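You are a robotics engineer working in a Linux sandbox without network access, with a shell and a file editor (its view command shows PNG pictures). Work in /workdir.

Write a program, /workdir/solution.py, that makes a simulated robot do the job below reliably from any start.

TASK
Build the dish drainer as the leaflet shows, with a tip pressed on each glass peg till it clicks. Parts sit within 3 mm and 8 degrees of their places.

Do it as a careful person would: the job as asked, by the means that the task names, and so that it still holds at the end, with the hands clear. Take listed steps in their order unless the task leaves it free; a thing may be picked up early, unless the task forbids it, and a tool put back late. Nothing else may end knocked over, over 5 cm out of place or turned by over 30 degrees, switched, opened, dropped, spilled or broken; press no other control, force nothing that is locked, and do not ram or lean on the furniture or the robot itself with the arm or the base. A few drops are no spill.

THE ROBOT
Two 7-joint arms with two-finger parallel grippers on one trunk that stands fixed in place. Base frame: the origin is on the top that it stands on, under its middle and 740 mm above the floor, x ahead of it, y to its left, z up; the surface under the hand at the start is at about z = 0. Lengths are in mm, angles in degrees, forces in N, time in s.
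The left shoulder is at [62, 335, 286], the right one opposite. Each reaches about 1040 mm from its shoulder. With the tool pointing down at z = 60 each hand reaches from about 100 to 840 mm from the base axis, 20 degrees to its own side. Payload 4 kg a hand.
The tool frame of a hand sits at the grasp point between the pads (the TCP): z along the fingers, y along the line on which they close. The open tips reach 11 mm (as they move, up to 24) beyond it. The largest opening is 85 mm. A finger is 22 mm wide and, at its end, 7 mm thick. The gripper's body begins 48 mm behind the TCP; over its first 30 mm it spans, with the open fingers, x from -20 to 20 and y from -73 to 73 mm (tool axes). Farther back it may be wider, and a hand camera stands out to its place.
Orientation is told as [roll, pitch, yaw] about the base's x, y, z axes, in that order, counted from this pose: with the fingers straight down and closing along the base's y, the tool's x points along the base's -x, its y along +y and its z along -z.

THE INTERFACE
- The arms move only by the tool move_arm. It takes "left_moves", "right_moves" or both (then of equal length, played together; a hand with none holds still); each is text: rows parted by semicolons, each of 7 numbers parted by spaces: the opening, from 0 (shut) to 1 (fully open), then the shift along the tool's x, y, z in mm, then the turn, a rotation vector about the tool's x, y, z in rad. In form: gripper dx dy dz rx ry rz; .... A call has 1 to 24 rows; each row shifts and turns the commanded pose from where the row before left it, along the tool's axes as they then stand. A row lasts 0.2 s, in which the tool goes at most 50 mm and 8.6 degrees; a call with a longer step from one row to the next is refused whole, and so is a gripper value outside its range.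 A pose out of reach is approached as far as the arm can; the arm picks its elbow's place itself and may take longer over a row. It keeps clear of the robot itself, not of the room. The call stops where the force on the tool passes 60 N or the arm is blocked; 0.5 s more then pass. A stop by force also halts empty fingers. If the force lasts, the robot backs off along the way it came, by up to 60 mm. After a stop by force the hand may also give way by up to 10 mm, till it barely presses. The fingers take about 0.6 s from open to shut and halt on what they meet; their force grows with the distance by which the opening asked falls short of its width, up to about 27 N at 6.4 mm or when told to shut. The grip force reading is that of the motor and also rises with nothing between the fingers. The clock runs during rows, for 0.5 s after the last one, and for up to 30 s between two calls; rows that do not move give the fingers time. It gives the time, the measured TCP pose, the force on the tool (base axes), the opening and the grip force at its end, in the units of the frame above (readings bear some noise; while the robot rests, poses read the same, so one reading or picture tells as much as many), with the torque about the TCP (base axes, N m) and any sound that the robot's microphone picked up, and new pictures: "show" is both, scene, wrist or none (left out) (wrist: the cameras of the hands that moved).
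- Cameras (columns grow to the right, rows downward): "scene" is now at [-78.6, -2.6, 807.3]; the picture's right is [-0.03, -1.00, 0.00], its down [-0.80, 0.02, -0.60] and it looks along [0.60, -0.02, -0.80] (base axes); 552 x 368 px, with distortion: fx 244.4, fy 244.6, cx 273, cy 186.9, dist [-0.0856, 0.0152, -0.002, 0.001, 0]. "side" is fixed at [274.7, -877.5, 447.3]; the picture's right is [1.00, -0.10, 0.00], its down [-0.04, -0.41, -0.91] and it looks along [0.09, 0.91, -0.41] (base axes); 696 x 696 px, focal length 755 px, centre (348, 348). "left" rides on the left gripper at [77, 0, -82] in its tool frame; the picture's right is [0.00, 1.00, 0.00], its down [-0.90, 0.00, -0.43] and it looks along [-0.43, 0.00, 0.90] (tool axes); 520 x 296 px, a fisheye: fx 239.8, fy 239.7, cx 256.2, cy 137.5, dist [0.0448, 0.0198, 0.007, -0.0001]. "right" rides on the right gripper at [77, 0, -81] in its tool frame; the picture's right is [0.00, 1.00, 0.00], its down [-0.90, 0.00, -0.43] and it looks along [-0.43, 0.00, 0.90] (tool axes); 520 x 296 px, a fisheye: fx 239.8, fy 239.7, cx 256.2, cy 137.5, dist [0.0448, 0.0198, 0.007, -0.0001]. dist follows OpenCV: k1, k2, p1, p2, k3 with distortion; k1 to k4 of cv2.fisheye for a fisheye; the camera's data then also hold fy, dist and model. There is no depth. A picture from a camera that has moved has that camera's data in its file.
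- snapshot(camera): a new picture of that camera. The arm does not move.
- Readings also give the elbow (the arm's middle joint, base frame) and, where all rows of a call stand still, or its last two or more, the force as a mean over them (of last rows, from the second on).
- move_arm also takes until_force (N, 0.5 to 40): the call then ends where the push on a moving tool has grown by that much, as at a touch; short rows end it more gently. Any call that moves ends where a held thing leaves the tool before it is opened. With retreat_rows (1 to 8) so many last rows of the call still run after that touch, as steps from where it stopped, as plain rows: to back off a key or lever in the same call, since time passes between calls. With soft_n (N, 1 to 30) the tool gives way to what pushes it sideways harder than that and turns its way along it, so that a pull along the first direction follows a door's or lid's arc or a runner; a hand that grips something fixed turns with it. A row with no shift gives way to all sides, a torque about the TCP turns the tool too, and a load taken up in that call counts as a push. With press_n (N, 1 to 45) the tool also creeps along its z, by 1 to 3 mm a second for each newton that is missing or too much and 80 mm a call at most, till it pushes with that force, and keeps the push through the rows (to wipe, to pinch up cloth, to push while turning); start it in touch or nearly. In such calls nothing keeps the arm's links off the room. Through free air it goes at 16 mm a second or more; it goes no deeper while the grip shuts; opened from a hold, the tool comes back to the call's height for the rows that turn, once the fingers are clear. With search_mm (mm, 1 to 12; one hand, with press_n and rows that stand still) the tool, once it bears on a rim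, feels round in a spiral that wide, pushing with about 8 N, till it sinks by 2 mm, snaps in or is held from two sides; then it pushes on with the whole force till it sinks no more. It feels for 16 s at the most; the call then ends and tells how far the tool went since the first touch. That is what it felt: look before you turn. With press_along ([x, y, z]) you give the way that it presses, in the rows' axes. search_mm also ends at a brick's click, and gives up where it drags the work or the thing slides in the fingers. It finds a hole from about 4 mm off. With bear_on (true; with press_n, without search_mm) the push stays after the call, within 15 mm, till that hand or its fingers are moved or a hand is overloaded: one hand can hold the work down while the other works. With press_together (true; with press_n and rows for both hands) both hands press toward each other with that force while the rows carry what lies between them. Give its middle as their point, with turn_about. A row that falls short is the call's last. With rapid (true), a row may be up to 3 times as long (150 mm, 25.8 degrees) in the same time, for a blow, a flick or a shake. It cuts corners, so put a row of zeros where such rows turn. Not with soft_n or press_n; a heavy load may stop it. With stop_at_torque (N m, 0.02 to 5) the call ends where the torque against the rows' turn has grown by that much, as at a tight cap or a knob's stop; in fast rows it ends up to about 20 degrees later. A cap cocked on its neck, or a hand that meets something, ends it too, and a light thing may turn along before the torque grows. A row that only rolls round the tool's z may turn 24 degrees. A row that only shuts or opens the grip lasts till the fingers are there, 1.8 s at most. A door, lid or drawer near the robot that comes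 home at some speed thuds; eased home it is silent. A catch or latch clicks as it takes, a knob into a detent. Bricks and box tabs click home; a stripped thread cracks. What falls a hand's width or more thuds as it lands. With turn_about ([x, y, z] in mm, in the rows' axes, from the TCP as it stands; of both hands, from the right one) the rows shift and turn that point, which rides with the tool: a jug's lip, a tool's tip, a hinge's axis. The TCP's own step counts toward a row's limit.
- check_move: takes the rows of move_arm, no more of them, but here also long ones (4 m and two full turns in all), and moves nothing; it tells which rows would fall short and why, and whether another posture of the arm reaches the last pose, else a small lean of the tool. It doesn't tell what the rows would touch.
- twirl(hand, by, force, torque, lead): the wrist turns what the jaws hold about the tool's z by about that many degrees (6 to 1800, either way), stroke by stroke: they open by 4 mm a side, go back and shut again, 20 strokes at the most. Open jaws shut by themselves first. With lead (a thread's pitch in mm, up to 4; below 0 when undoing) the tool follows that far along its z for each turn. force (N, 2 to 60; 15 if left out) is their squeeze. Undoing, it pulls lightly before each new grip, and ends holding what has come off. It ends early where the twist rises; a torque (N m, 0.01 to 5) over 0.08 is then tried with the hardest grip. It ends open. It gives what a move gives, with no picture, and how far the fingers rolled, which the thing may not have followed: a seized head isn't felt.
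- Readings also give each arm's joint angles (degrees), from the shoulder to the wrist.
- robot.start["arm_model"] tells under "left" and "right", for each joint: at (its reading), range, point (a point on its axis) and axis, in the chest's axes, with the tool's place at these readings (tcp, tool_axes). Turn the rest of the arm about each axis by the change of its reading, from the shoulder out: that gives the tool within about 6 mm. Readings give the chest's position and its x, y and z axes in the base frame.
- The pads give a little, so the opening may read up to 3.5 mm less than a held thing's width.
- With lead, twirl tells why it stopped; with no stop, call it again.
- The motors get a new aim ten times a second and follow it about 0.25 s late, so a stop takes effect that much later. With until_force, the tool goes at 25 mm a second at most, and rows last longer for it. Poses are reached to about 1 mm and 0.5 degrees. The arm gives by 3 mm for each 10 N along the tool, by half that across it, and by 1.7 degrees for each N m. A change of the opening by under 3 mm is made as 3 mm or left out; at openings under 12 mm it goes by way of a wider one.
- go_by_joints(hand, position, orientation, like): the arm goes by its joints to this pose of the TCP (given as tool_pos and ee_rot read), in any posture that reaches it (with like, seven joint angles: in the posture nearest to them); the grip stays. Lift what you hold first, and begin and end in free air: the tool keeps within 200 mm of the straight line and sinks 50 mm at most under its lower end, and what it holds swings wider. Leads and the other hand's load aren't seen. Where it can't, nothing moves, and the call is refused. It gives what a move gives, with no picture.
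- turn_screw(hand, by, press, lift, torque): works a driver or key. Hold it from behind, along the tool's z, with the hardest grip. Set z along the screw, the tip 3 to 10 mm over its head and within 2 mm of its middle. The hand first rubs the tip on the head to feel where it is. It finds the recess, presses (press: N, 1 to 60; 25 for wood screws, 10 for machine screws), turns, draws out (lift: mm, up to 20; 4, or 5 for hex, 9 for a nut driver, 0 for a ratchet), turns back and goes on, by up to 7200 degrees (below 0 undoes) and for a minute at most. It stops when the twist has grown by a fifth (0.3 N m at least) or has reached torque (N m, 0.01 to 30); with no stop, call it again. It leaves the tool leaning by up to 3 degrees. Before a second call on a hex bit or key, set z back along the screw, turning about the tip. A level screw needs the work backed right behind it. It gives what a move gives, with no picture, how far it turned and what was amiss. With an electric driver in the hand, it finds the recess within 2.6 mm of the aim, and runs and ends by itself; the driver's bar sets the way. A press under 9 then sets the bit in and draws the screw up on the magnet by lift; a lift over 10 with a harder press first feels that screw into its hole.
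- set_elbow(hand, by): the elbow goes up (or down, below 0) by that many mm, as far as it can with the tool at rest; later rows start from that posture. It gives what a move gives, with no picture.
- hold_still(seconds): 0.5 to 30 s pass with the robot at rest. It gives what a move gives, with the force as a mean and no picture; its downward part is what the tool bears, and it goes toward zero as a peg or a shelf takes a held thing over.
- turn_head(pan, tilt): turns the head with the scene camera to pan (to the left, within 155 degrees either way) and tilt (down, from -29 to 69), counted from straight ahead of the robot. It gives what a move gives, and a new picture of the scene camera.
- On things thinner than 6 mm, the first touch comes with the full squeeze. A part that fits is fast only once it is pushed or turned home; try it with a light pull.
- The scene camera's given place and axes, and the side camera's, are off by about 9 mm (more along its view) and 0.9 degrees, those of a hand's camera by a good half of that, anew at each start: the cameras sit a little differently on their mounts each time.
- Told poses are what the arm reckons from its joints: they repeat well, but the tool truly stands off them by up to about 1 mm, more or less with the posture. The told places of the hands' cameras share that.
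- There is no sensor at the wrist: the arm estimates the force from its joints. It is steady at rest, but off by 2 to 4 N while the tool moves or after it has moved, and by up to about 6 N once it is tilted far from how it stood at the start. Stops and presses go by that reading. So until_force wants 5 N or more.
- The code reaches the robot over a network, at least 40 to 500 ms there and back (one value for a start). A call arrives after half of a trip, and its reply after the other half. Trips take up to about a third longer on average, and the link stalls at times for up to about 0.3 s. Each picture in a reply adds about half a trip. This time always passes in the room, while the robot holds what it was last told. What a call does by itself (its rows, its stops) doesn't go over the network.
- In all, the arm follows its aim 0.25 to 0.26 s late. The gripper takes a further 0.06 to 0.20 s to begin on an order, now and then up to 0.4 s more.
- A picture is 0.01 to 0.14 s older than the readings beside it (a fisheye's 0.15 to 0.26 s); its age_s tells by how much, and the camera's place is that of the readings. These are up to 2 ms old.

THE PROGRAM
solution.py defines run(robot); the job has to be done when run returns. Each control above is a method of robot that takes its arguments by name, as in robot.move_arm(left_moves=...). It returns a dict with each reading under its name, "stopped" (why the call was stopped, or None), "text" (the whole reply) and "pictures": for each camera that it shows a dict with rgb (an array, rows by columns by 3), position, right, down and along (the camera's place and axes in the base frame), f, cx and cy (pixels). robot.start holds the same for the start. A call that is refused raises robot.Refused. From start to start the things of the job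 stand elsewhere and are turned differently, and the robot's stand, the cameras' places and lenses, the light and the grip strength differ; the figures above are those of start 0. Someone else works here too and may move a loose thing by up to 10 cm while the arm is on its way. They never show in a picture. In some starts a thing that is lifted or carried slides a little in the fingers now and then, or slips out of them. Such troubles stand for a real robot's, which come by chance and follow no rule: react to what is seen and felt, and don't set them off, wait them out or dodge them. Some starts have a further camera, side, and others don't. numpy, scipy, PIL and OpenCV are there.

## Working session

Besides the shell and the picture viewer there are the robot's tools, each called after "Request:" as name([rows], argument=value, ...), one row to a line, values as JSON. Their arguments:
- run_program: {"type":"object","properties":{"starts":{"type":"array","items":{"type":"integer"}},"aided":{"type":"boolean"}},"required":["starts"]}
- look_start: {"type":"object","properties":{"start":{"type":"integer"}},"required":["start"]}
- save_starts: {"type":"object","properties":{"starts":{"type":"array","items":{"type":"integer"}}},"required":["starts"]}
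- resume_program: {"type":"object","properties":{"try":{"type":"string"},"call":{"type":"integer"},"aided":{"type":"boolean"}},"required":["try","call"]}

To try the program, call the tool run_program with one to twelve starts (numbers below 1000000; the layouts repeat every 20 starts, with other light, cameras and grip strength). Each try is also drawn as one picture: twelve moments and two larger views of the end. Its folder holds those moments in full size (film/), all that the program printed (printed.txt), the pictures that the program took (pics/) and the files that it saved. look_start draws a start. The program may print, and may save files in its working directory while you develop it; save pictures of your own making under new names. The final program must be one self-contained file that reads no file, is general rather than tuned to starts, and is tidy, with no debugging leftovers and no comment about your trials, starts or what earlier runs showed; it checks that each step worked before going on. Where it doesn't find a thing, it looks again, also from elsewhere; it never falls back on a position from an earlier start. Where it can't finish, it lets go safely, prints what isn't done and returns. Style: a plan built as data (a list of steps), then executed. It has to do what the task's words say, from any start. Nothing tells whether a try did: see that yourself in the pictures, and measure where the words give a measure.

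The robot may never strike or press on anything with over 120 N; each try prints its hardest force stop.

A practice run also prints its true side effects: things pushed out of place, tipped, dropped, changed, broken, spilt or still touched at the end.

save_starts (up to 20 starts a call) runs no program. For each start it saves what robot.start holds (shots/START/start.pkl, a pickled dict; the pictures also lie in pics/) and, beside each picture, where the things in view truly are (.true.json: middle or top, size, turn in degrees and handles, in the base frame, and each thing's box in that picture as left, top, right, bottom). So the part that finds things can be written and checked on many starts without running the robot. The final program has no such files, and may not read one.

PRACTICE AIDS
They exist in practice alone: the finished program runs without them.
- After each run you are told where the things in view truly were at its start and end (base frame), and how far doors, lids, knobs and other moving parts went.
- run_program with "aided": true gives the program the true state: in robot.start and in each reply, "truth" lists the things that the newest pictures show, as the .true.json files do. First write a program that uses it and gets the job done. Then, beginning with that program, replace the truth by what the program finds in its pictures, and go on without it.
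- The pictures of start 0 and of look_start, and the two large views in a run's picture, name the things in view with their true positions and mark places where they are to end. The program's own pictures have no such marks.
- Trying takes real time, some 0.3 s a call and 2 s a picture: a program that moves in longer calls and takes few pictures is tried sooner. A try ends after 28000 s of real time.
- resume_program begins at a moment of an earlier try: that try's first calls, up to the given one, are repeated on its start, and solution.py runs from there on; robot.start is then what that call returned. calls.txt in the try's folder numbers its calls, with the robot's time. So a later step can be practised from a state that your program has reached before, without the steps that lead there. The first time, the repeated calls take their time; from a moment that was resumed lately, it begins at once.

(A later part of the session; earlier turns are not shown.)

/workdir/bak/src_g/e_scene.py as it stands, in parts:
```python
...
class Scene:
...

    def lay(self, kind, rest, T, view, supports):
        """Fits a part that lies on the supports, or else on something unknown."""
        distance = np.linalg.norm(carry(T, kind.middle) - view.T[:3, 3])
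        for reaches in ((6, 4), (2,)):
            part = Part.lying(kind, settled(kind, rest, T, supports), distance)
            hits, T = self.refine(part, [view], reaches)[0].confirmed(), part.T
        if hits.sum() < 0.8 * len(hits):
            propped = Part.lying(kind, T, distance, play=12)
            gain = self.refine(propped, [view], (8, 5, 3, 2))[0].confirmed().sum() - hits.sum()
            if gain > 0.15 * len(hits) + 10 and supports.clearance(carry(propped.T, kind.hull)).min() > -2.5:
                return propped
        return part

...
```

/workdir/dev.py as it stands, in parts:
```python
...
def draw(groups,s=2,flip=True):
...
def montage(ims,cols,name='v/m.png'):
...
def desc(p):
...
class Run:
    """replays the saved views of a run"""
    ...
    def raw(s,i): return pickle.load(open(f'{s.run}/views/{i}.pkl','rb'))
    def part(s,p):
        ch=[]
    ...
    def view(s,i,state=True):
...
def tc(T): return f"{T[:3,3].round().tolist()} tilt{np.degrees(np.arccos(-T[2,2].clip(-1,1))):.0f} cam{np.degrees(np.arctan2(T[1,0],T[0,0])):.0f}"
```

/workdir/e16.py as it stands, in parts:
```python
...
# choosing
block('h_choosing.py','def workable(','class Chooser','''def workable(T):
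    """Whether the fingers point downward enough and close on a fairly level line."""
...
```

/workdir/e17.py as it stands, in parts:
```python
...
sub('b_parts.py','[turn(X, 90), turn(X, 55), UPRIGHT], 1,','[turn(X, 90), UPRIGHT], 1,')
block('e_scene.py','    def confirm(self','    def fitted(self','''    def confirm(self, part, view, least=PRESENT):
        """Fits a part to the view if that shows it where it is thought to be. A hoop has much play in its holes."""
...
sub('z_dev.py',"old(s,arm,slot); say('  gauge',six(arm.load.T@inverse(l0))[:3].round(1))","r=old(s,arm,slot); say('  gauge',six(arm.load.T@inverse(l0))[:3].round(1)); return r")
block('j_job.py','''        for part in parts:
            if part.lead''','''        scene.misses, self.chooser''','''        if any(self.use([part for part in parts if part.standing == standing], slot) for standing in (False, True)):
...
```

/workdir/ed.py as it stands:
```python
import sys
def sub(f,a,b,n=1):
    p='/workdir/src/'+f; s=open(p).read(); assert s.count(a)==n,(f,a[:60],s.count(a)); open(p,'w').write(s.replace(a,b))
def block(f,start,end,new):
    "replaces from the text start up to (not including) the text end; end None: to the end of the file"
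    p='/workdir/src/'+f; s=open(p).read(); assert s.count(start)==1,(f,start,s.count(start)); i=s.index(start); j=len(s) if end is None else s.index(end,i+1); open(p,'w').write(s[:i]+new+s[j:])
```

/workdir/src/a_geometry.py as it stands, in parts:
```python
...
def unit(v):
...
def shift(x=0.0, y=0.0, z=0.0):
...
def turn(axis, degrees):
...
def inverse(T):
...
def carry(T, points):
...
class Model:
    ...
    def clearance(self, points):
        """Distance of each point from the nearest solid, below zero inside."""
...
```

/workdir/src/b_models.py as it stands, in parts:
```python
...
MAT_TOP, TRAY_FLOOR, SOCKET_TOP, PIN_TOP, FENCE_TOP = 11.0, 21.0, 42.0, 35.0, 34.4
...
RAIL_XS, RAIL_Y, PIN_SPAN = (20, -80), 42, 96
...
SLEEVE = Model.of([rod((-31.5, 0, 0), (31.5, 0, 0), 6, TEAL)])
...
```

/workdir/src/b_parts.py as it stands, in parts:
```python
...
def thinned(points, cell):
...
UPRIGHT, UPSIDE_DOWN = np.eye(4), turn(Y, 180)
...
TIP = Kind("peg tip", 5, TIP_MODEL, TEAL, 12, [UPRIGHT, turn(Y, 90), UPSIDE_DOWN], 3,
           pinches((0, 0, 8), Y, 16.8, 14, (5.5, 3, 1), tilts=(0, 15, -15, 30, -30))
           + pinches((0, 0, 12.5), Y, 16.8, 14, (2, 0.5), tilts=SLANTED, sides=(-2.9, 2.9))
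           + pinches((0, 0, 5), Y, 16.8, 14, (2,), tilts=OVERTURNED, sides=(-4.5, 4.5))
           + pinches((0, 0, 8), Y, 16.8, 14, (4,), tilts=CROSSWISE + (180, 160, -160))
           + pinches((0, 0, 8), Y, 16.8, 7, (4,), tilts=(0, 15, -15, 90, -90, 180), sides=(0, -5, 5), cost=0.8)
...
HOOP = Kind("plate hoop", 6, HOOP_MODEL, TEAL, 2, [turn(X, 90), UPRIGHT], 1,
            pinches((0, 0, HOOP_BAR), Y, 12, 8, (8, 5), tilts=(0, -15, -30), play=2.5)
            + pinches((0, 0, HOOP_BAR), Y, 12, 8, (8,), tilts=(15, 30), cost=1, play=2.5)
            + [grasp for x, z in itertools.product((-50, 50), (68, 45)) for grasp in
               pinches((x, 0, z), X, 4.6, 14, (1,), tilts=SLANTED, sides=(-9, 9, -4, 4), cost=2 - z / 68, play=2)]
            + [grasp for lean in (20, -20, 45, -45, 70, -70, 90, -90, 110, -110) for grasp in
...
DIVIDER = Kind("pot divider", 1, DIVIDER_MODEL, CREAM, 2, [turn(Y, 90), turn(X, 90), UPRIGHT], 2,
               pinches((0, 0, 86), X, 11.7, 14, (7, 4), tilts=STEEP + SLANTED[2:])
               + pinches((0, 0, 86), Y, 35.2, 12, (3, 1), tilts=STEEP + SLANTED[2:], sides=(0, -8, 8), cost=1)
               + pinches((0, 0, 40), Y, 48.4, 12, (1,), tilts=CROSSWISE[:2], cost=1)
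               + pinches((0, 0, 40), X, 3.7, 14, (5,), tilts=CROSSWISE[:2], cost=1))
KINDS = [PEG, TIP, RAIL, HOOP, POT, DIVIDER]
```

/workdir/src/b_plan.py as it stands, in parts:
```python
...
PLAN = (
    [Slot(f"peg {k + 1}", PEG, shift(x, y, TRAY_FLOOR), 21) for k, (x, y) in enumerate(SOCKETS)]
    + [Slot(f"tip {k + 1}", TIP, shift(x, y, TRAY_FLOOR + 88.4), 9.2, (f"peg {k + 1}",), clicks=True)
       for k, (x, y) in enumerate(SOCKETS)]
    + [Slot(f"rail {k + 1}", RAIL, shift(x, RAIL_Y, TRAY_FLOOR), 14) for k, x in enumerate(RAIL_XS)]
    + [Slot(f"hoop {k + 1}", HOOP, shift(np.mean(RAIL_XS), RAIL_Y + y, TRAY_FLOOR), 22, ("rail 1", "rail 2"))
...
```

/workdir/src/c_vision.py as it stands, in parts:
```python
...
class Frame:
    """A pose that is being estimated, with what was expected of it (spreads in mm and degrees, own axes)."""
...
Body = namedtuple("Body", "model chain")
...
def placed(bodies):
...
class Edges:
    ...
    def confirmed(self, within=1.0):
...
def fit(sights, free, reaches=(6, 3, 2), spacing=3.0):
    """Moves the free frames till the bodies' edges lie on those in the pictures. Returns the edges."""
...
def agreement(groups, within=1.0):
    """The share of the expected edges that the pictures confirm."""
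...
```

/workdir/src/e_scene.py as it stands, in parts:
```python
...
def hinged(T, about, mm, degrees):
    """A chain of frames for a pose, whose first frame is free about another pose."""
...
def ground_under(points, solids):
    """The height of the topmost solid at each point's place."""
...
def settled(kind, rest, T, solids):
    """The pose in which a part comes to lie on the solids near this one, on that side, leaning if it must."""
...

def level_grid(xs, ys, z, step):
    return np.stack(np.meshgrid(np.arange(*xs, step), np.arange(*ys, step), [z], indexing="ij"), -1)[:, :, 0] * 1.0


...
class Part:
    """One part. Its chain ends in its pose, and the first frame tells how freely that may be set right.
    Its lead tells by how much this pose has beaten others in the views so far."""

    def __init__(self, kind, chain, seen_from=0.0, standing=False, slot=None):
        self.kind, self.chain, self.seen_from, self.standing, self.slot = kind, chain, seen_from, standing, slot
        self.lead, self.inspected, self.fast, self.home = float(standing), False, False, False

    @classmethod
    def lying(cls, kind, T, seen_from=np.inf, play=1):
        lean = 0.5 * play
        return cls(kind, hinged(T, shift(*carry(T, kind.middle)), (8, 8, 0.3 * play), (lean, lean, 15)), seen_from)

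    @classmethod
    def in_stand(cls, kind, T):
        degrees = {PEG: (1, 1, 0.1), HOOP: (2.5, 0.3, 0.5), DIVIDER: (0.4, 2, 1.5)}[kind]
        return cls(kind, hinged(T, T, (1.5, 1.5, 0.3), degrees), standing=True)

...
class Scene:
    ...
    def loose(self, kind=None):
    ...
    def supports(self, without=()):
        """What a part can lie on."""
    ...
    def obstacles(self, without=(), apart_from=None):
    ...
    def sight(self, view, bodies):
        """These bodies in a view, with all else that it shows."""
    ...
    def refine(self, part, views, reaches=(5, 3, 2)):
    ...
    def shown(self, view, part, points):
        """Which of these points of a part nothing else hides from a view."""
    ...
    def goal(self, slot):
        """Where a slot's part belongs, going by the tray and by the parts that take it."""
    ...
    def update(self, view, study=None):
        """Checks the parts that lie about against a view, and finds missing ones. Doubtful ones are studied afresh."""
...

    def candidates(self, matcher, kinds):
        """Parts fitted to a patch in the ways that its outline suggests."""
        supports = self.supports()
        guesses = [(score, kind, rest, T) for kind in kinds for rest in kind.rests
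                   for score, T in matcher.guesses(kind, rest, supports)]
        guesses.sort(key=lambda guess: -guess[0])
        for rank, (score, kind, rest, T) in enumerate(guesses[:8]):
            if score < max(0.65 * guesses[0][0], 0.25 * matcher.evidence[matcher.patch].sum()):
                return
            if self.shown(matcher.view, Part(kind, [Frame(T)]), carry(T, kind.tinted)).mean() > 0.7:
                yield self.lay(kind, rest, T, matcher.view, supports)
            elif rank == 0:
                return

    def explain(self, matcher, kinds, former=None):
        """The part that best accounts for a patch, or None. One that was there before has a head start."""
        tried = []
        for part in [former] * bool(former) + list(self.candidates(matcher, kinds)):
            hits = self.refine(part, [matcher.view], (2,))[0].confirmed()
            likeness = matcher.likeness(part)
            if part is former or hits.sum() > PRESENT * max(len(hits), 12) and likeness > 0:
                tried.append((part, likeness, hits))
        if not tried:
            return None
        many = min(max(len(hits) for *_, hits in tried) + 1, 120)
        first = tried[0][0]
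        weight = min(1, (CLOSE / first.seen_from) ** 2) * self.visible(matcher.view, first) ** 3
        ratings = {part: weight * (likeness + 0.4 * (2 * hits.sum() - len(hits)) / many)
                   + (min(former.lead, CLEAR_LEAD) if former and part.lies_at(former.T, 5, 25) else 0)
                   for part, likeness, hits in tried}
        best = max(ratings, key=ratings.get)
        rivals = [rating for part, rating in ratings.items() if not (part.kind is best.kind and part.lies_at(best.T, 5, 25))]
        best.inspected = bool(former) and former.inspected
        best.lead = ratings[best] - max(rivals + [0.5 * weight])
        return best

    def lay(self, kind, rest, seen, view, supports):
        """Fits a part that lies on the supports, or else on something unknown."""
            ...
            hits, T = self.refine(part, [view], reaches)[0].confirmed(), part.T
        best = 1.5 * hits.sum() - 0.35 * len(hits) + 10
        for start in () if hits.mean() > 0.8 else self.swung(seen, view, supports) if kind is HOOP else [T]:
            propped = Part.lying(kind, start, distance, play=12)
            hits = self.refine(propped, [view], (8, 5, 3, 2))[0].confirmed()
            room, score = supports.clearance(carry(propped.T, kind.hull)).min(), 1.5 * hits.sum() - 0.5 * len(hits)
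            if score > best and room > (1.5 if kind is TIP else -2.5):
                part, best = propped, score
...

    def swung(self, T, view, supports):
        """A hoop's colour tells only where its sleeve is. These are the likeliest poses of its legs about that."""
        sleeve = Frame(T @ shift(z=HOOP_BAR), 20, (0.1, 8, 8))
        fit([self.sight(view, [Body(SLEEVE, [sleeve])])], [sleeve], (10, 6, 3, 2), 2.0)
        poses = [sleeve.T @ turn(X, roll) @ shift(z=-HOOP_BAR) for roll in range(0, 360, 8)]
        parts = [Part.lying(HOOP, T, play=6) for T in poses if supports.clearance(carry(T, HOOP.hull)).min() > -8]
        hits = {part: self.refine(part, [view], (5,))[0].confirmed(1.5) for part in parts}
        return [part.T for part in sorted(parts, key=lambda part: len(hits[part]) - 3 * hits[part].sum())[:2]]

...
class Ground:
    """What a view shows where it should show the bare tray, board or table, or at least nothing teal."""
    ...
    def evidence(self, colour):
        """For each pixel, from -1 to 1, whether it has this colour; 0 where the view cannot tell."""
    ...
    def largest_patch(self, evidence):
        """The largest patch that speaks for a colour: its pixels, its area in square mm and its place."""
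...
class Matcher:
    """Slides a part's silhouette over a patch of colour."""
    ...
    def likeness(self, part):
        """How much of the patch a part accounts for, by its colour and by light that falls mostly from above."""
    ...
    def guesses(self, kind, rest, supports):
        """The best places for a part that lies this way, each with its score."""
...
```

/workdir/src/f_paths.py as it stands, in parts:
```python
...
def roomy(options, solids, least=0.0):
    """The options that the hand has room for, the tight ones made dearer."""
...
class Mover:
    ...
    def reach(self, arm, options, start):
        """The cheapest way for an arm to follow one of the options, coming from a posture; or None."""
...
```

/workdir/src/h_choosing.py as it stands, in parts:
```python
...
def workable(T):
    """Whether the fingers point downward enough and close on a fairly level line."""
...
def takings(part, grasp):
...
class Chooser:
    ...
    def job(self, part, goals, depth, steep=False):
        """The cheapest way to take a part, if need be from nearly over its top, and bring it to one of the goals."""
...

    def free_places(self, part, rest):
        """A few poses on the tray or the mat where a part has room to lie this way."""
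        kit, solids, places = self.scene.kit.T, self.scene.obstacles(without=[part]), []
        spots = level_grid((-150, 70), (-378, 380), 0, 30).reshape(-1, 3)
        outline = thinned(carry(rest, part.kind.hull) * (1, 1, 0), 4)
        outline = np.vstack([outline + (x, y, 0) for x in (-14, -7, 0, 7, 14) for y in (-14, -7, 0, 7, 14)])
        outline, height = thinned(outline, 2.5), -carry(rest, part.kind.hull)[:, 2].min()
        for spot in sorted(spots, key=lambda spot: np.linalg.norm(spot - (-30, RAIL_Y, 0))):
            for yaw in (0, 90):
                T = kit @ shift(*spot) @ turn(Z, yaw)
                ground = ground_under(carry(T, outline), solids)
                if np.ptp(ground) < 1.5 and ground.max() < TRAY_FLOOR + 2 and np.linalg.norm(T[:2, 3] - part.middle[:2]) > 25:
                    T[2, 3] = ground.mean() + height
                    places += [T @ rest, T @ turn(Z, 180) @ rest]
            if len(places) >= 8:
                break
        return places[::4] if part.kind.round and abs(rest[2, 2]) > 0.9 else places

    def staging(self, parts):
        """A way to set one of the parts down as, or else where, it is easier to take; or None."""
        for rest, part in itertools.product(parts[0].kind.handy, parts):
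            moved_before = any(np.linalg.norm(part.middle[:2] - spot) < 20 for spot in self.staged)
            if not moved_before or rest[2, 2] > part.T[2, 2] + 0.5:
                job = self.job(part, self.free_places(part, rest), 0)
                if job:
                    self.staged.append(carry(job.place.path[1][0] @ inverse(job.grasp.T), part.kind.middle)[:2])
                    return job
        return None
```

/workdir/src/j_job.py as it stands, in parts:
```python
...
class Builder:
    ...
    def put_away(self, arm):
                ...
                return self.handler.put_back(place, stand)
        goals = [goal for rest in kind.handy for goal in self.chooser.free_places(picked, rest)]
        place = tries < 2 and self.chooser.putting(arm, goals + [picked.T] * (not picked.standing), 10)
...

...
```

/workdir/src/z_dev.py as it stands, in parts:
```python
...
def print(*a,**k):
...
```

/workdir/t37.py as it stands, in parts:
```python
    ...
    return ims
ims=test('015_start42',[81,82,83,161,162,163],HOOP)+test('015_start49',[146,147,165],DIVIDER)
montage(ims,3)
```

View /workdir/v/m.png

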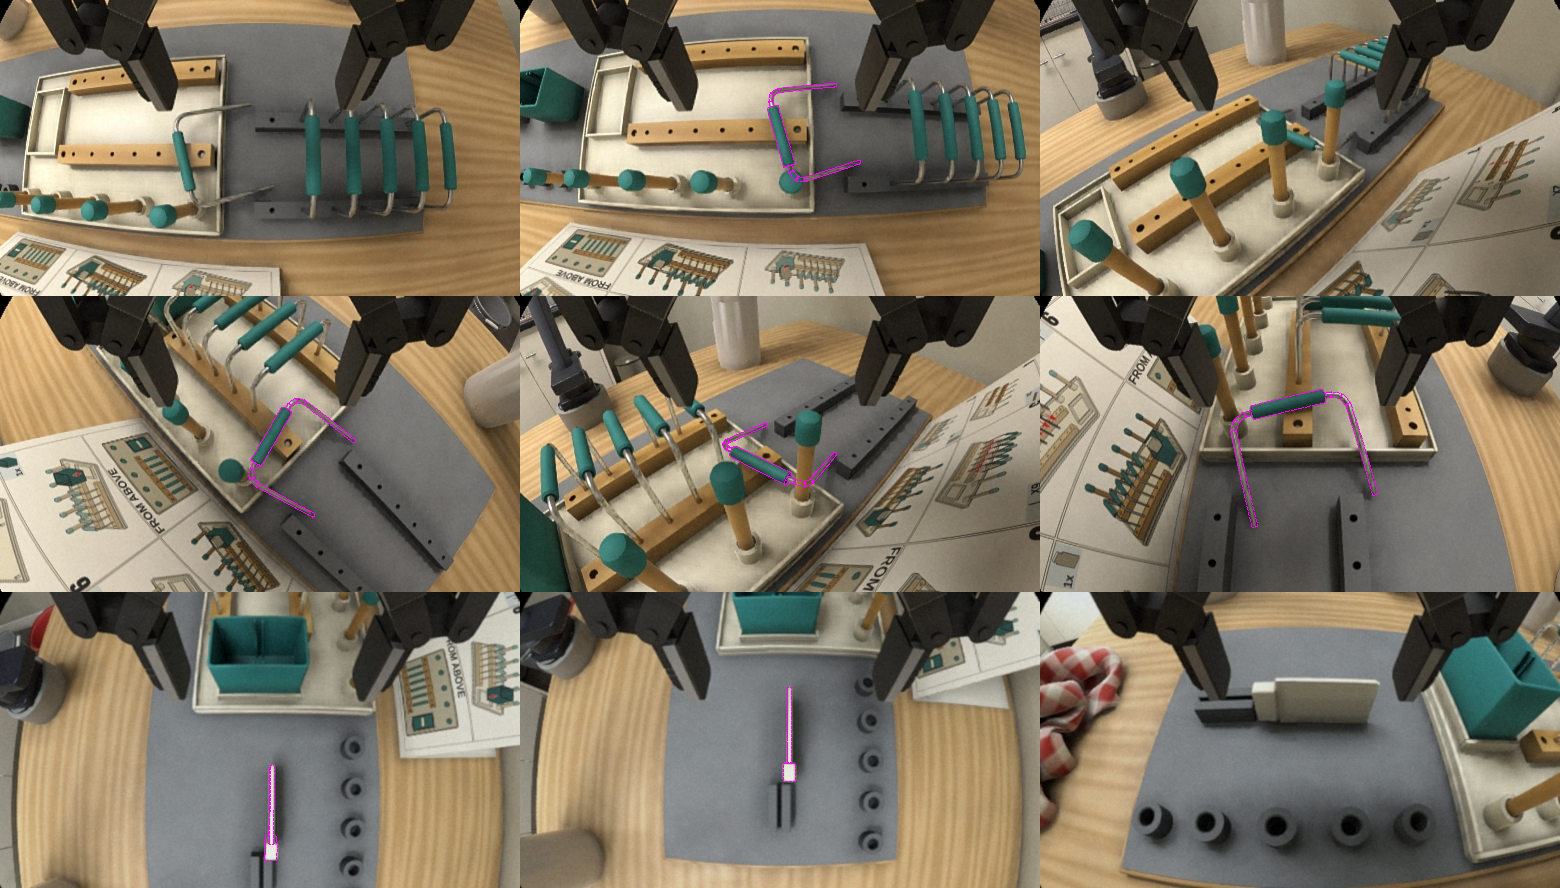

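```bash
cd /workdir && cat > e18.py <<'EOF'
from ed import *
sub('e_scene.py','best = 1.5 * hits.sum() - 0.35 * len(hits) + 10','best = tally(hits) + 0.15 * len(hits) + 10')
sub('e_scene.py','''            hits = self.refine(propped, [view], (8, 5, 3, 2))[0].confirmed()
            room, score = supports.clearance(carry(propped.T, kind.hull)).min(), 1.5 * hits.sum() - 0.5 * len(hits)
            if score > best and room > (1.5 if kind is TIP else -2.5):''','''            score = tally(self.refine(propped, [view], (8, 5, 3, 2))[0].confirmed())
            if score > best and supports.clearance(carry(propped.T, kind.hull)).min() > (1.5 if kind is TIP else -2.5):''')
sub('e_scene.py','''        hits = {part: self.refine(part, [view], (5,))[0].confirmed(1.5) for part in parts}
        return [part.T for part in sorted(parts, key=lambda part: len(hits[part]) - 3 * hits[part].sum())[:2]]''',
'''        parts.sort(key=lambda part: -tally(self.refine(part, [view], (5,))[0].confirmed(1.5)))
        return [part.T for part in parts[:2]]''')
sub('e_scene.py','''def level_grid(''','''def tally(hits):
    """What speaks for a pose: its confirmed edges, less something for those that were looked for."""
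    return hits.sum() - len(hits) / 3


def level_grid(''')
sub('e_scene.py','hits.mean() > 0.8 else','hits.sum() >= 0.8 * len(hits) else')
EOF
PYTHONPATH=. python3 e18.py; cat > t38.py <<'EOF'
from dev import *
import cProfile,pstats
def dbg(run,i,kind):
    R=Run(run); v=R.view(i); sc=R.scene; sc.parts=[p for p in sc.parts if p.kind is not kind or p.standing]
    g=Ground(v,placed(sc.sight(v,[]).others)); ev=g.evidence(kind.colour); patch,area,spot=g.largest_patch(ev); print(area,spot)
    m=Matcher(g,ev,patch); sup=sc.supports(); ims=[np.uint8(np.repeat((ev*100+128)[::-1,::-1,None],3,2))]
    print('evsum',ev[patch].sum())
    for rest in kind.rests:
        for s,T in m.guesses(kind,rest,sup): print(round(s),desc(Part(kind,[Frame(T)])),sc.shown(v,Part(kind,[Frame(T)]),carry(T,kind.tinted)).mean())
    pr=cProfile.Profile(); pr.enable()
    cs=list(sc.candidates(m,[kind]))
    pr.disable()
    for p in cs:
        h=sc.refine(p,[v],(2,))[0]; print(desc(p),h.confirmed().sum(),len(h.weight),round(m.likeness(p),2)); ims.append(draw([h],1))
    if len(cs): pstats.Stats(pr).sort_stats('cumtime').print_stats(12)
    return ims
montage(dbg('015_start42',81,HOOP)+dbg('015_start49',165,DIVIDER),3)
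EOF
export OMP_NUM_THREADS=1 OPENBLAS_NUM_THREADS=1; python3 t38.py | grep -v "^$" | cut -c1-150
```

```text
867.2746403701448 [362.62 123.5   30.  ]
evsum 544.853
534 hoop[353.8, 172.6, 49.1] tilt90 yaw16 d0 L0.00 1.0
535 hoop[377.9, 90.1, 49.1] tilt90 yaw-164 d0 L0.00 1.0
-127 hoop[362.9, 148.7, 69.8] tilt0 yaw21 d0 L0.00 0.9722222222222222
hoop[378.7, 87.1, 106.1] tilt79 yaw-225 d271 L0.00 39 327 -2.51
hoop[353.5, 175.0, 35.9] tilt72 yaw15 d247 L0.00 82 200 -0.53
         258078 function calls (257978 primitive calls) in 4.923 seconds
   Ordered by: cumulative time
   List reduced from 306 to 12 due to restriction <12>
   ncalls  tottime  percall  cumtime  percall filename:lineno(function)
        2    0.003    0.002    3.737    1.868 /workdir/src/e_scene.py:331(swung)
       72    0.040    0.001    3.617    0.050 /workdir/src/c_vision.py:165(fit)
       70    0.002    0.000    3.511    0.050 /workdir/src/e_scene.py:166(refine)
       92    0.046    0.000    3.082    0.033 /workdir/src/c_vision.py:101(__init__)
        3    0.000    0.000    2.645    0.882 {method 'sort' of 'list' objects}
       62    0.001    0.000    2.644    0.043 /workdir/src/e_scene.py:337(<lambda>)
      194    1.496    0.008    2.462    0.013 /workdir/src/a_geometry.py:129(cast)
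       92    0.015    0.000    1.801    0.020 /workdir/src/c_vision.py:88(expected_colours)
     7467    0.992    0.000    0.992    0.000 {method 'reduce' of 'numpy.ufunc' objects}
       94    0.217    0.002    0.971    0.010 /workdir/src/a_geometry.py:193(clearance)
      860    0.521    0.001    0.521    0.001 {built-in method numpy._core._multiarray_umath.c_einsum}
1070.0052504227367 [ 337.71 -397.83   30.  ]
evsum 153.22217
```

View /workdir/v/m.png

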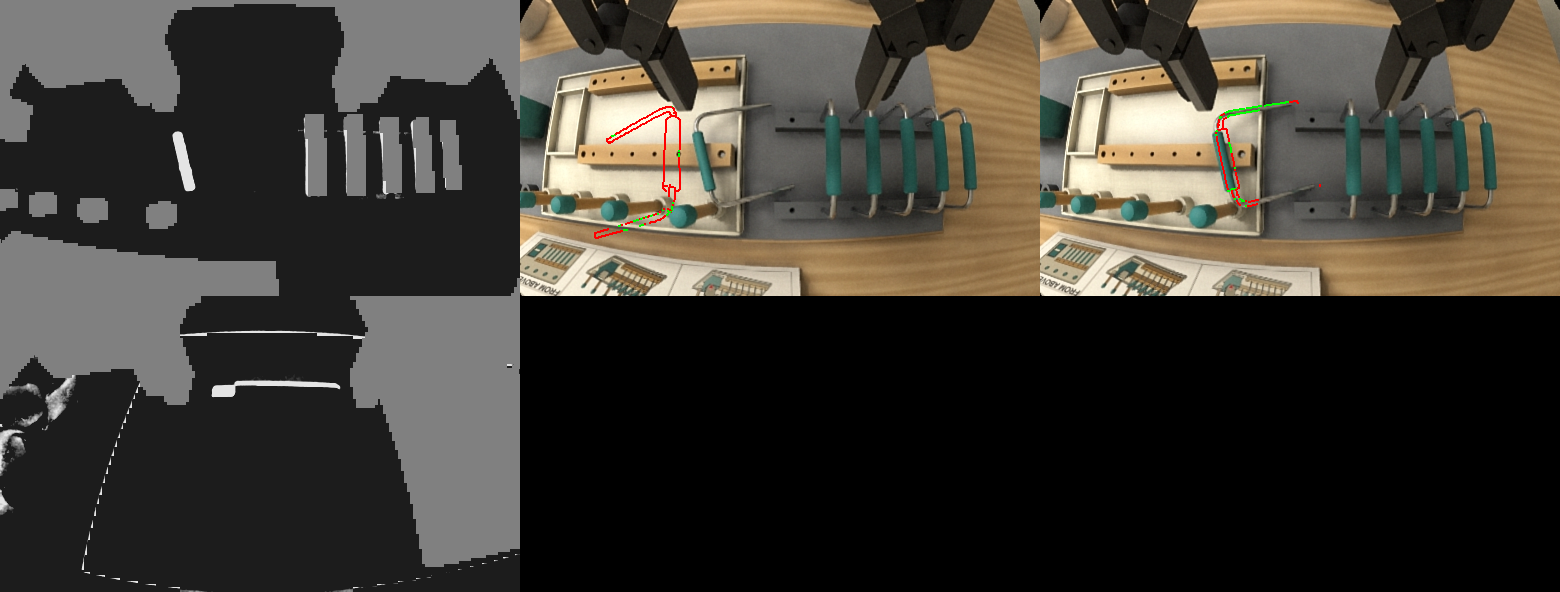

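```bash
cd /workdir && cat > t39.py <<'EOF'
from dev import *
R=Run('015_start42'); ims=[]
for i in (81,82,161,163):
    v=R.view(i); sc=R.scene; kind=HOOP; sc.parts=[p for p in sc.parts if p.kind is not kind or p.standing]
    g=Ground(v,placed(sc.sight(v,[]).others)); ev=g.evidence(kind.colour); patch,area,spot=g.largest_patch(ev); m=Matcher(g,ev,patch); sup=sc.supports()
    for rest in kind.rests:
      for s,T in m.guesses(kind,rest,sup)[:1]:
        sl=Frame(T@shift(z=92),20,(0.1,8,8)); a=sl.T.copy()
        e=fit([sc.sight(v,[Body(SLEEVE,[sl])])],[sl],(10,6,3,2),2.0)
        print(i,round(s),a[:3,3].round(),a[:3,0].round(2),'->',sl.T[:3,3].round(),sl.T[:3,0].round(2),round(agreement(e),2))
R=Run('015_start49'); v=R.view(165); L=np.log(v.smooth+6)[::-1,::-1]
for n,(x,y) in dict(face=(290,110),head=(225,112),top=(225,92),mat=(290,170),shadow=(290,127),mat2=(290,60),stand=(170,115)).items(): r,g,b=L[y,x]; print(n,round(g,2),round(g-b,2),round(r-g,2))
EOF
python3 t39.py
```

```text
81 534 [366. 131.  49.] [0.96 0.28 0.  ] -> [365. 130.  47.] [0.95 0.3  0.05] 1.0
81 -127 [363. 149. 113.] [0.93 0.36 0.  ] -> [365. 131.  49.] [0.95 0.31 0.1 ] 1.0
82 598 [365. 131.  49.] [-0.97 -0.26  0.  ] -> [365. 131.  46.] [-0.96 -0.27 -0.05] 0.99
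82 268 [389. 132. 113.] [0.98 0.22 0.  ] -> [365. 131.  47.] [0.96 0.27 0.05] 0.99
161 631 [365. 134.  49.] [0.97 0.26 0.  ] -> [365. 133.  48.] [0.97 0.26 0.04] 0.97
161 90 [385. 141. 113.] [0.99 0.11 0.  ] -> [382. 138.  55.] [0.97 0.26 0.01] 0.76
163 874 [365. 132.  49.] [-0.95 -0.3   0.  ] -> [365. 132.  49.] [-0.97 -0.24  0.07] 1.0
163 -753 [374. 181. 103.] [1. 0. 0.] -> [370. 171.  90.] [ 0.99  0.08 -0.06] 0.34
face 4.56 0.18 0.04
head 4.64 0.16 0.05
top 5.45 0.04 -0.01
mat 4.85 -0.02 -0.03
shadow 4.22 0.16 0.02
mat2 4.97 -0.01 -0.03
stand 4.79 -0.0 -0.03
```

```bash
cd /workdir && cat > e19.py <<'EOF'
from ed import *
block('e_scene.py','    def candidates(self','    def explain(self','''    def candidates(self, matcher, kinds):
        """Parts fitted to a patch in the ways that its outline suggests: lying on the supports and,
        if that does not fit well, propped on something unknown."""
        view, supports = matcher.view, self.supports()
        guesses = sorted(((score, kind, rest, T) for kind in kinds for rest in kind.rests
                          for score, T in matcher.guesses(kind, rest, supports)), key=lambda guess: -guess[0])
        lying, hoops = {}, []
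        for score, kind, rest, T in guesses[:8]:
            if score < max(0.65 * guesses[0][0], 0.25 * matcher.evidence[matcher.patch].sum()):
                break
            if self.shown(view, Part(kind, [Frame(T)]), carry(T, kind.tinted)).mean() > 0.7:
                hoops += [T] * (kind is HOOP)
                lying.update([self.lay(kind, rest, T, view, supports)])
            elif not lying:
                break
        if not lying or any(hits.sum() > 0.8 * max(len(hits), 12) for hits in lying.values()):
            return list(lying)
        starts = [(part.kind, part.T) for part in lying if part.kind is not HOOP]
        starts += [(HOOP, start) for T in hoops[:1] for start in self.swung(T, view, supports)]
        least = max(tally(hits) + 0.15 * len(hits) + 10 for hits in lying.values())
        propped = [Part.lying(kind, T, view, play=12) for kind, T in starts]
        return list(lying) + [part for part in propped if tally(self.refine(part, [view], (8, 5, 3, 2))[0].confirmed()) > least
                              and supports.clearance(carry(part.T, part.kind.hull)).min() > 2.5 - part.kind.size / 18]

''')
sub('e_scene.py','+ list(self.candidates(matcher, kinds))','+ self.candidates(matcher, kinds)')
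block('e_scene.py','    def lay(self','    def swung(','''    def lay(self, kind, rest, T, view, supports):
        """A part fitted to a view as it lies on the supports, and which of its edges are confirmed."""
        for reaches in ((6, 4), (2,)):
            part = Part.lying(kind, settled(kind, rest, T, supports), view)
            hits, T = self.refine(part, [view], reaches)[0].confirmed(), part.T
        return part, hits

''')
block('e_scene.py','''        fit([self.sight(view, [Body(SLEEVE''','''        poses = [sleeve.T''','''        if agreement(fit([self.sight(view, [Body(SLEEVE, [sleeve])])], [sleeve], (10, 6, 3, 2), 2.0)) < 0.7:
            return []
''')
block('e_scene.py','    def lying(cls','    @classmethod\n    def in_stand','''    def lying(cls, kind, T, view=None, play=1):
        middle, lean = carry(T, kind.middle), 0.5 * play
        return cls(kind, hinged(T, shift(*middle), (8, 8, 0.3 * play), (lean, lean, 15)),
                   np.linalg.norm(middle - view.T[:3, 3]) if view else np.inf)

''')
EOF
PYTHONPATH=. python3 e19.py; export OMP_NUM_THREADS=1 OPENBLAS_NUM_THREADS=1; python3 t37.py; python3 -c "
from dev import *
print([(k.name,round(2.5-k.size/18,1)) for k in KINDS])"; ls t3*.py; head -30 t33.py
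```

```text
015_start42 81 6.2s ['hoop[353.4, 168.0, 29.0] tilt68 yaw-178 d262 L0.58'] [([353.0, 169.0, 34.0], 69)] hints []
     hoop 1 direct ('right', 42, np.float64(3.35), '[314.0, 134.0, 63.0] tilt23 cam-77', '[256.0, -6.0, 102.0] tilt45 cam-90') 4.4s
015_start42 82 3.9s ['hoop[353.0, 168.5, 29.1] tilt66 yaw-175 d269 L0.40'] [([353.0, 169.0, 34.0], 69)] hints []
     hoop 1 direct ('right', 42, np.float64(3.34), '[313.0, 135.0, 64.0] tilt22 cam-76', '[256.0, -6.0, 102.0] tilt45 cam-90') 5.4s
015_start42 83 7.7s [] [([353.0, 169.0, 34.0], 69)] hints [[362.0, 149.0, 30.0], [335.0, 282.0, 30.0], [333.0, 216.0, 30.0]]
015_start42 161 4.2s ['hoop[353.3, 170.3, 29.0] tilt64 yaw2 d262 L0.02'] [([353.0, 169.0, 33.0], 68)] hints []
     hoop 6 stage ('right', 65, np.float64(3.94), '[311.0, 148.0, 67.0] tilt11 cam103', '[301.0, -268.0, 41.0] tilt35 cam180') 6.1s
015_start42 162 5.9s ['hoop[353.9, 172.6, 33.9] tilt69 yaw-172 d266 L0.42'] [([353.0, 169.0, 33.0], 68)] hints []
     hoop 6 stage ('right', 65, np.float64(4.2), '[311.0, 146.0, 67.0] tilt14 cam104', '[301.0, -268.0, 41.0] tilt35 cam180') 6.8s
015_start42 163 11.1s ['hoop[353.1, 171.4, 35.5] tilt72 yaw17 d192 L0.66'] [([353.0, 169.0, 33.0], 68)] hints []
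     hoop 6 stage None 5.8s
015_start49 146 1.6s ['divider[368.9, -158.8, 35.3] tilt90 yaw77 d253 L0.57'] [([368.0, -159.0, 35.0], 90)] hints []
     divider direct ('right', 21, np.float64(3.72), '[368.0, -209.0, 52.0] tilt35 cam90', '[355.0, -19.0, 122.0] tilt55 cam-90') 0.7s
015_start49 147 0.6s ['divider[369.0, -159.0, 35.3] tilt90 yaw85 d255 L0.48'] [([368.0, -159.0, 35.0], 90)] hints []
     divider direct ('right', 21, np.float64(3.76), '[369.0, -209.0, 52.0] tilt35 cam90', '[355.0, -19.0, 122.0] tilt55 cam-90') 0.4s
015_start49 165 0.5s [] [([368.0, -159.0, 35.0], 90)] hints [[338.0, -398.0, 30.0], [339.0, -167.0, 30.0], [388.0, -450.0, 30.0]]
[('glass peg', np.float64(-3.0)), ('peg tip', np.float64(0.8)), ('bamboo rail', np.float64(-9.4)), ('plate hoop', np.float64(-5.5)), ('cutlery pot', np.float64(-4.8)), ('pot divider', np.float64(-3.4))]
t30.py
t31.py
t32.py
t33.py
t34.py
t35.py
t36.py
t37.py
t38.py
t39.py
from dev import *
R=Run('012_start27'); v=R.view(17); sc=R.scene; mv=R.mover; ch=Chooser(R.rig,sc,mv)
print(tdesc(R.truth), six(sc.kit.T))
slot=[s for s in PLAN if s.name=='rail 1'][0]
for part in sc.loose(RAIL):
    print(desc(part)); solids=sc.obstacles(without=[part]); n=0
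    for g in RAIL.grasps:
        takes=takings(part,g); t2=roomy(takes,solids); puts=roomy(puttings(RAIL,[sc.goal(slot)],14,g.T,g),solids)
        if t2:
            r=[mv.reach(a,t2,a.joints) is not None for a in R.rig.arms]; n+=1
            if n<14: print('  ',six(g.T).round(),len(takes),len(t2),len(puts),r)
    print('roomy',n,'rooms',[round(hand_room(t.path,solids),1) for g in RAIL.grasps[:12] for t in takings(part,g)])
print(sc.clutter)
for part in sc.loose(RAIL):
    solids=sc.obstacles(without=[part])
    for g in RAIL.grasps[:3]:
        for t in takings(part,g):
            T,o=t.path[1]; b=balls_at(T,np.vstack(hand_balls(o))); c=solids.clearance(b[:,:3])-b[:,3]; k=c.argmin(); print(six(g.T).round(),c[k].round(1),b[k].round(),np.vstack(hand_balls(o))[k].round())
```

```bash
cd /workdir && cat > e20.py <<'EOF'
from ed import *
block('e_scene.py','''        propped = [Part.lying(kind, T, view, play=12)''','''    def explain(self''','''        propped = [self.prop(kind, T, view, supports) for kind, T in starts]
        return list(lying) + [part for part, hits in propped if tally(hits) > least]

''')
sub('e_scene.py','''    def swung(''','''    def prop(self, kind, T, view, supports):
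        """The same for a part that may lean and stand at any height, but not inside the supports."""
        part = Part.lying(kind, T, view, play=12)
        self.refine(part, [view], (8, 5, 3, 2))
        sunk = max(-supports.clearance(carry(part.T, kind.hull)).min(), 0)
        part = Part.lying(kind, shift(*sunk * unit(view.T[:3, 3] - part.middle)) @ part.T, view, play=2)
        return part, self.refine(part, [view], (2,))[0].confirmed()

    def swung(''')
EOF
PYTHONPATH=. python3 e20.py; export OMP_NUM_THREADS=1 OPENBLAS_NUM_THREADS=1; python3 t37.py | grep -v "^  " & cat > t40.py <<'EOF'
from dev import *
for run,views in [('015_start41',[52,54,55,56,57,59,60,62,66,67,68]),('015_start46',[51,52,53,56,57,58,60,61,63,65])]:
    R=Run(run)
    for i in views:
        v=R.view(i); sc=R.scene
        if R.arm.load: continue
        eye=v.T[:3,3]; c=eye+v.T[:3,2]*190
        ps=sorted(sc.loose(TIP),key=lambda p:np.linalg.norm(p.middle-c))[:1]
        sc.parts=[p for p in sc.parts if p not in ps]; before=list(sc.parts); t=time.time(); sc.update(v)
        for p in [p for p in sc.parts if p not in before and p.kind is TIP]:
            ch=Chooser(R.rig,sc,R.mover); t1=time.time(); j=ch.job(p,ch.free_places(p,TIP.rests[0]),0)
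            print(run,i,f'{t1-t:.1f}s',desc(p),j and (j.pick.arm.name,[g is j.grasp for g in TIP.grasps].index(True),round(j.cost,2),tc(j.pick.path[1][0])),f'{time.time()-t1:.1f}s')
EOF
python3 t40.py; wait
```

```text
015_start42 81 8.4s ['hoop[354.0, 169.0, 31.7] tilt68 yaw-176 d263 L0.57'] [([353.0, 169.0, 34.0], 69)] hints []
015_start42 82 6.8s ['hoop[354.1, 168.9, 32.6] tilt67 yaw-172 d266 L0.39'] [([353.0, 169.0, 34.0], 69)] hints []
015_start42 83 2.3s [] [([353.0, 169.0, 34.0], 69)] hints [[362.0, 149.0, 30.0], [335.0, 282.0, 30.0], [333.0, 216.0, 30.0]]
015_start42 161 9.5s ['hoop[354.2, 172.0, 34.2] tilt68 yaw7 d260 L0.60'] [([353.0, 169.0, 33.0], 68)] hints []
015_start42 162 11.0s ['hoop[353.9, 172.6, 34.0] tilt69 yaw-172 d263 L0.44'] [([353.0, 169.0, 33.0], 68)] hints []
015_start42 163 8.0s ['hoop[353.1, 171.4, 35.5] tilt72 yaw17 d192 L0.66'] [([353.0, 169.0, 33.0], 68)] hints []
015_start49 146 3.7s ['divider[368.9, -158.8, 35.3] tilt90 yaw77 d253 L0.57'] [([368.0, -159.0, 35.0], 90)] hints []
015_start49 147 0.7s ['divider[369.0, -159.0, 35.3] tilt90 yaw85 d255 L0.48'] [([368.0, -159.0, 35.0], 90)] hints []
015_start49 165 2.3s [] [([368.0, -159.0, 35.0], 90)] hints [[338.0, -398.0, 30.0], [339.0, -167.0, 30.0], [388.0, -450.0, 30.0]]
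015_start41 52 5.9s tip[190.6, -89.9, 8.4] tilt90 yaw-172 d167 L0.19 None 3.0s
015_start41 54 2.1s tip[354.4, 1.1, 29.5] tilt90 yaw-92 d193 L0.24 ('left', 41, np.float64(2.88), '[354.0, -16.0, 48.0] tilt45 cam-92') 3.5s
015_start41 55 2.7s tip[354.9, 1.7, 29.5] tilt90 yaw-92 d192 L0.17 ('left', 41, np.float64(2.76), '[354.0, -15.0, 48.0] tilt45 cam-92') 3.3s
015_start41 56 4.1s tip[354.3, 1.1, 29.5] tilt90 yaw-92 d192 L0.31 ('left', 41, np.float64(2.81), '[354.0, -16.0, 48.0] tilt45 cam-92') 3.5s
015_start41 57 2.1s tip[354.4, 1.6, 29.5] tilt90 yaw-92 d166 L0.12 ('left', 41, np.float64(2.79), '[354.0, -15.0, 48.0] tilt45 cam-92') 3.5s
015_start41 59 4.1s tip[355.6, -29.1, 29.4] tilt90 yaw-91 d191 L0.07 ('left', 49, np.float64(3.27), '[355.0, -43.0, 50.0] tilt35 cam-91') 2.6s
015_start41 60 3.1s tip[355.3, -29.4, 29.5] tilt90 yaw-91 d192 L0.25 ('left', 49, np.float64(3.49), '[355.0, -43.0, 50.0] tilt35 cam-91') 2.3s
015_start41 62 8.8s tip[356.2, -28.3, 29.5] tilt90 yaw-89 d190 L0.14 ('right', 44, np.float64(3.28), '[357.0, -45.0, 48.0] tilt45 cam91') 2.9s
015_start41 66 3.0s tip[348.7, 4.6, 29.6] tilt90 yaw-90 d193 L0.10 ('left', 41, np.float64(3.01), '[349.0, -12.0, 48.0] tilt45 cam-90') 4.2s
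015_start41 67 4.2s tip[348.8, 4.4, 29.5] tilt90 yaw-90 d191 L0.14 ('left', 41, np.float64(3.02), '[349.0, -13.0, 48.0] tilt45 cam-90') 4.4s
015_start41 68 7.8s tip[348.1, 4.3, 29.6] tilt90 yaw-90 d191 L0.27 ('left', 41, np.float64(3.08), '[348.0, -13.0, 48.0] tilt45 cam-90') 4.6s
015_start46 51 4.1s tip[300.1, 116.2, 29.6] tilt90 yaw4 d273 L0.02 ('right', 52, np.float64(4.03), '[314.0, 117.0, 50.0] tilt35 cam-176') 0.5s
015_start46 52 2.7s tip[299.6, 116.2, 29.6] tilt90 yaw3 d199 L0.19 ('right', 52, np.float64(4.03), '[313.0, 117.0, 50.0] tilt35 cam-177') 0.5s
015_start46 53 1.0s tip[300.1, 116.0, 29.6] tilt90 yaw3 d198 L0.13 ('right', 52, np.float64(4.01), '[314.0, 117.0, 50.0] tilt35 cam-177') 0.4s
015_start46 56 3.4s tip[327.6, 103.6, 29.5] tilt90 yaw0 d196 L0.07 None 0.2s
015_start46 57 1.0s tip[327.3, 103.4, 29.6] tilt90 yaw-0 d199 L0.16 None 0.3s
015_start46 58 3.1s tip[328.0, 103.0, 29.5] tilt90 yaw1 d191 L0.20 None 0.1s
015_start46 60 1.1s tip[327.6, 103.4, 29.5] tilt90 yaw0 d198 L0.15 None 0.2s
015_start46 61 2.1s tip[327.7, 102.9, 29.5] tilt90 yaw-1 d198 L0.12 None 0.1s
015_start46 63 0.8s tip[200.6, -260.9, 10.5] tilt0 yaw-0 d197 L0.12 ('left', 14, np.float64(1.55), '[196.0, -261.0, 28.0] tilt0 cam-0') 2.6s
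015_start46 65 2.9s tip[327.7, 103.3, 29.6] tilt90 yaw0 d173 L0.02 None 0.1s
```

```bash
cd /workdir && cat > e21.py <<'EOF'
from ed import *
block('h_choosing.py','    def free_places(','    def staging(','''    def free_places(self, part, rest):
        """A few poses on the tray or the mat where a part has room to lie this way, and to be taken again."""
        kind, solids = part.kind, self.scene.obstacles(without=[part])
        hull, margins = carry(rest, kind.hull), level_grid((-14, 15), (-14, 15), 0, 7).reshape(-1, 3)
        outline = thinned((thinned(hull * (1, 1, 0), 4)[:, None] + margins).reshape(-1, 3), 3)
        spots = sorted(level_grid((-150, 70), (-378, 380), 0, 30).reshape(-1, 3),
                       key=lambda spot: np.linalg.norm(spot - (-30, RAIL_Y, 0)))

        def free():
            for spot, yaw in itertools.product(spots, [0] if kind.round and abs(rest[2, 2]) > 0.9 else [90, 270, 0, 180]):
                T = self.scene.kit.T @ shift(*spot) @ turn(Z, yaw)
                if np.linalg.norm(T[:2, 3] - part.middle[:2]) > 25 and self.level(carry(T, outline), solids):
                    T[2, 3] = ground_under(T[None, :3, 3], solids)[0] - hull[:, 2].min()
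                    yield T @ rest

        return list(itertools.islice((T for T in itertools.islice(free(), 40) if self.can_right(kind, T, solids)), 6))

    @staticmethod
    def level(outline, solids):
        grounds = (ground_under(points, solids) for points in (outline[::20], outline))
        return all(np.ptp(ground) < 1.5 and ground.max() < TRAY_FLOOR + 2 for ground in grounds)

    def can_right(self, kind, T, solids):
        """Whether a part at this pose stands upright, or could be taken so as to turn it toward that."""
        righted = UPRIGHT if T[2, 2] > -0.5 else turn(Y, 90)
        grasps = [grasp for grasp in kind.grasps if any(workable(righted @ symmetry @ grasp.T) for symmetry in kind.symmetries)]
        takes = (roomy(takings(Part.lying(kind, T), grasp), solids, 0.3) for grasp in grasps)
        return T[2, 2] > 0.9 or any(self.mover.reach(arm, options, arm.joints)
                                    for options in itertools.islice(filter(None, takes), 3) for arm in self.rig.arms)

''')
sub('j_job.py','for rest in kind.handy for goal','for rest in kind.handy for goal')
EOF
PYTHONPATH=. python3 e21.py; export OMP_NUM_THREADS=1 OPENBLAS_NUM_THREADS=1; cat > t41.py <<'EOF'
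from dev import *
def chain(R,p,slotname):
    sc=R.scene; ch=Chooser(R.rig,sc,R.mover); s=[s for s in PLAN if s.name==slotname][0]; out=[desc(p)[:-12]]; t=time.time()
    for step in range(4):
        j=ch.job(p,[sc.goal(s)],s.depth,steep=s.clicks)
        if j: out.append(f'DIRECT {j.pick.arm.name[0]} {j.cost:.1f}'); break
        j=ch.staging([p])
        if not j: out.append('NONE'); break
        G=j.place.path[1][0]@inverse(j.grasp.T); q=Part.lying(p.kind,G); out.append(f'{j.pick.arm.name[0]} {j.cost:.1f} '+desc(q)[3:-12])
        sc.parts.remove(p); sc.parts.append(q); p=q
    sc.parts.remove(p); print(R.run[-2:],' > '.join(out),f'{time.time()-t:.0f}s',flush=True)
if __name__=='__main__':
  for run in sys.argv[1:]:
    R=Run('015_start'+run); i=next(i for i in range(20,R.n) if sum(bool(p['slot']) for p in R.raw(i)['parts'])>=5); v=R.view(i); R.arm.load=None
    for p in R.scene.loose(TIP): chain(R,p,'tip 1')
EOF
python3 t41.py 45 46 49 > o1.txt & python3 t41.py 56 41 54 > o2.txt; wait; cat o1.txt o2.txt
```

```text
45 tip[140.0, -25.5, 10.4] tilt0 yaw- > DIRECT r 1.1 1s
45 tip[200.3, -323.4, 10.5] tilt0 yaw-0 > DIRECT l 2.2 1s
45 tip[155.0, -376.1, 10.7] tilt0 yaw- > DIRECT l 2.1 1s
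45 tip[198.0, -413.1, 10.6] tilt0 yaw- > NONE 30s
45 tip[197.7, -94.5, 8.6] tilt90 yaw-18 > l 3.3 [355.3, 2.5, 28.8] tilt90 yaw-18 > r 2.9 [355.2, -27.5, 30.5] tilt0 yaw-6 > DIRECT r 0.7 12s
46 tip[234.7, 96.5, 21.3] tilt0 yaw- > DIRECT r 0.8 0s
46 tip[191.4, -22.4, 8.7] tilt90 yaw-17 > r 2.1 [325.8, 102.4, 29.6] tilt90 yaw-18 > r 2.6 [325.8, 132.4, 31.3] tilt0 yaw-6 > DIRECT r 0.7 7s
46 tip[153.0, -165.7, 10.5] tilt0 yaw > DIRECT l 1.3 0s
46 tip[185.6, -94.5, 10.4] tilt0 yaw- > DIRECT l 1.3 0s
46 tip[200.2, -261.1, 10.5] tilt0 yaw > DIRECT l 2.2 1s
49 tip[275.1, -125.9, 21.1] tilt0 yaw > DIRECT l 1.2 1s
49 tip[188.9, 16.1, 8.4] tilt90 yaw-17 > r 2.0 [355.7, 152.1, 29.4] tilt90 yaw-18 > r 3.0 [325.7, 152.1, 31.1] tilt0 yaw-6 > DIRECT r 0.9 6s
49 tip[182.3, 91.1, 10.1] tilt0 yaw > DIRECT r 1.1 0s
49 tip[242.1, -104.7, 21.1] tilt0 yaw > DIRECT l 1.3 1s
49 tip[218.2, -284.9, 21.2] tilt0 yaw- > DIRECT l 1.4 0s
56 tip[235.7, -101.9, 22.3] tilt0 yaw- > DIRECT l 1.2 1s
56 tip[178.9, -151.4, 11.4] tilt180 yaw > r 2.9 [356.6, 101.1, 29.9] tilt90 yaw-9 > l 3.7 [326.5, 131.0, 31.4] tilt0 yaw6 > DIRECT r 0.7 5s
56 tip[140.9, -201.5, 11.6] tilt0 yaw- > DIRECT l 1.4 1s
56 tip[158.1, -321.1, 12.1] tilt0 yaw- > DIRECT l 2.0 1s
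56 tip[154.8, -284.3, 12.0] tilt0 yaw- > DIRECT l 1.9 1s
41 tip[236.4, -8.5, 21.3] tilt0 yaw- > DIRECT r 0.8 1s
41 tip[191.4, -90.3, 8.5] tilt90 yaw-16 > l 2.5 [355.5, 3.2, 29.6] tilt90 yaw-18 > r 2.9 [325.6, 33.3, 31.3] tilt0 yaw-6 > DIRECT r 0.7 17s
41 tip[169.7, -248.5, 10.0] tilt0 yaw- > DIRECT l 1.3 0s
41 tip[142.9, -192.5, 10.1] tilt0 yaw- > DIRECT l 1.3 0s
41 tip[167.7, -366.5, 10.0] tilt0 yaw- > DIRECT l 1.9 2s
54 tip[231.4, 94.3, 21.2] tilt0 yaw > DIRECT l 1.1 0s
54 tip[144.5, 6.2, 10.3] tilt0 yaw > DIRECT l 1.0 0s
54 tip[174.2, 171.8, 10.1] tilt0 yaw- > DIRECT l 1.6 4s
54 tip[229.7, -191.7, 10.4] tilt180 yaw > l 2.7 [355.8, 302.0, 29.3] tilt90 yaw9 > l 3.3 [325.7, 272.0, 31.0] tilt0 yaw6 > DIRECT l 1.1 5s
54 tip[158.8, -78.7, 10.3] tilt0 yaw- > DIRECT l 0.9 0s
```

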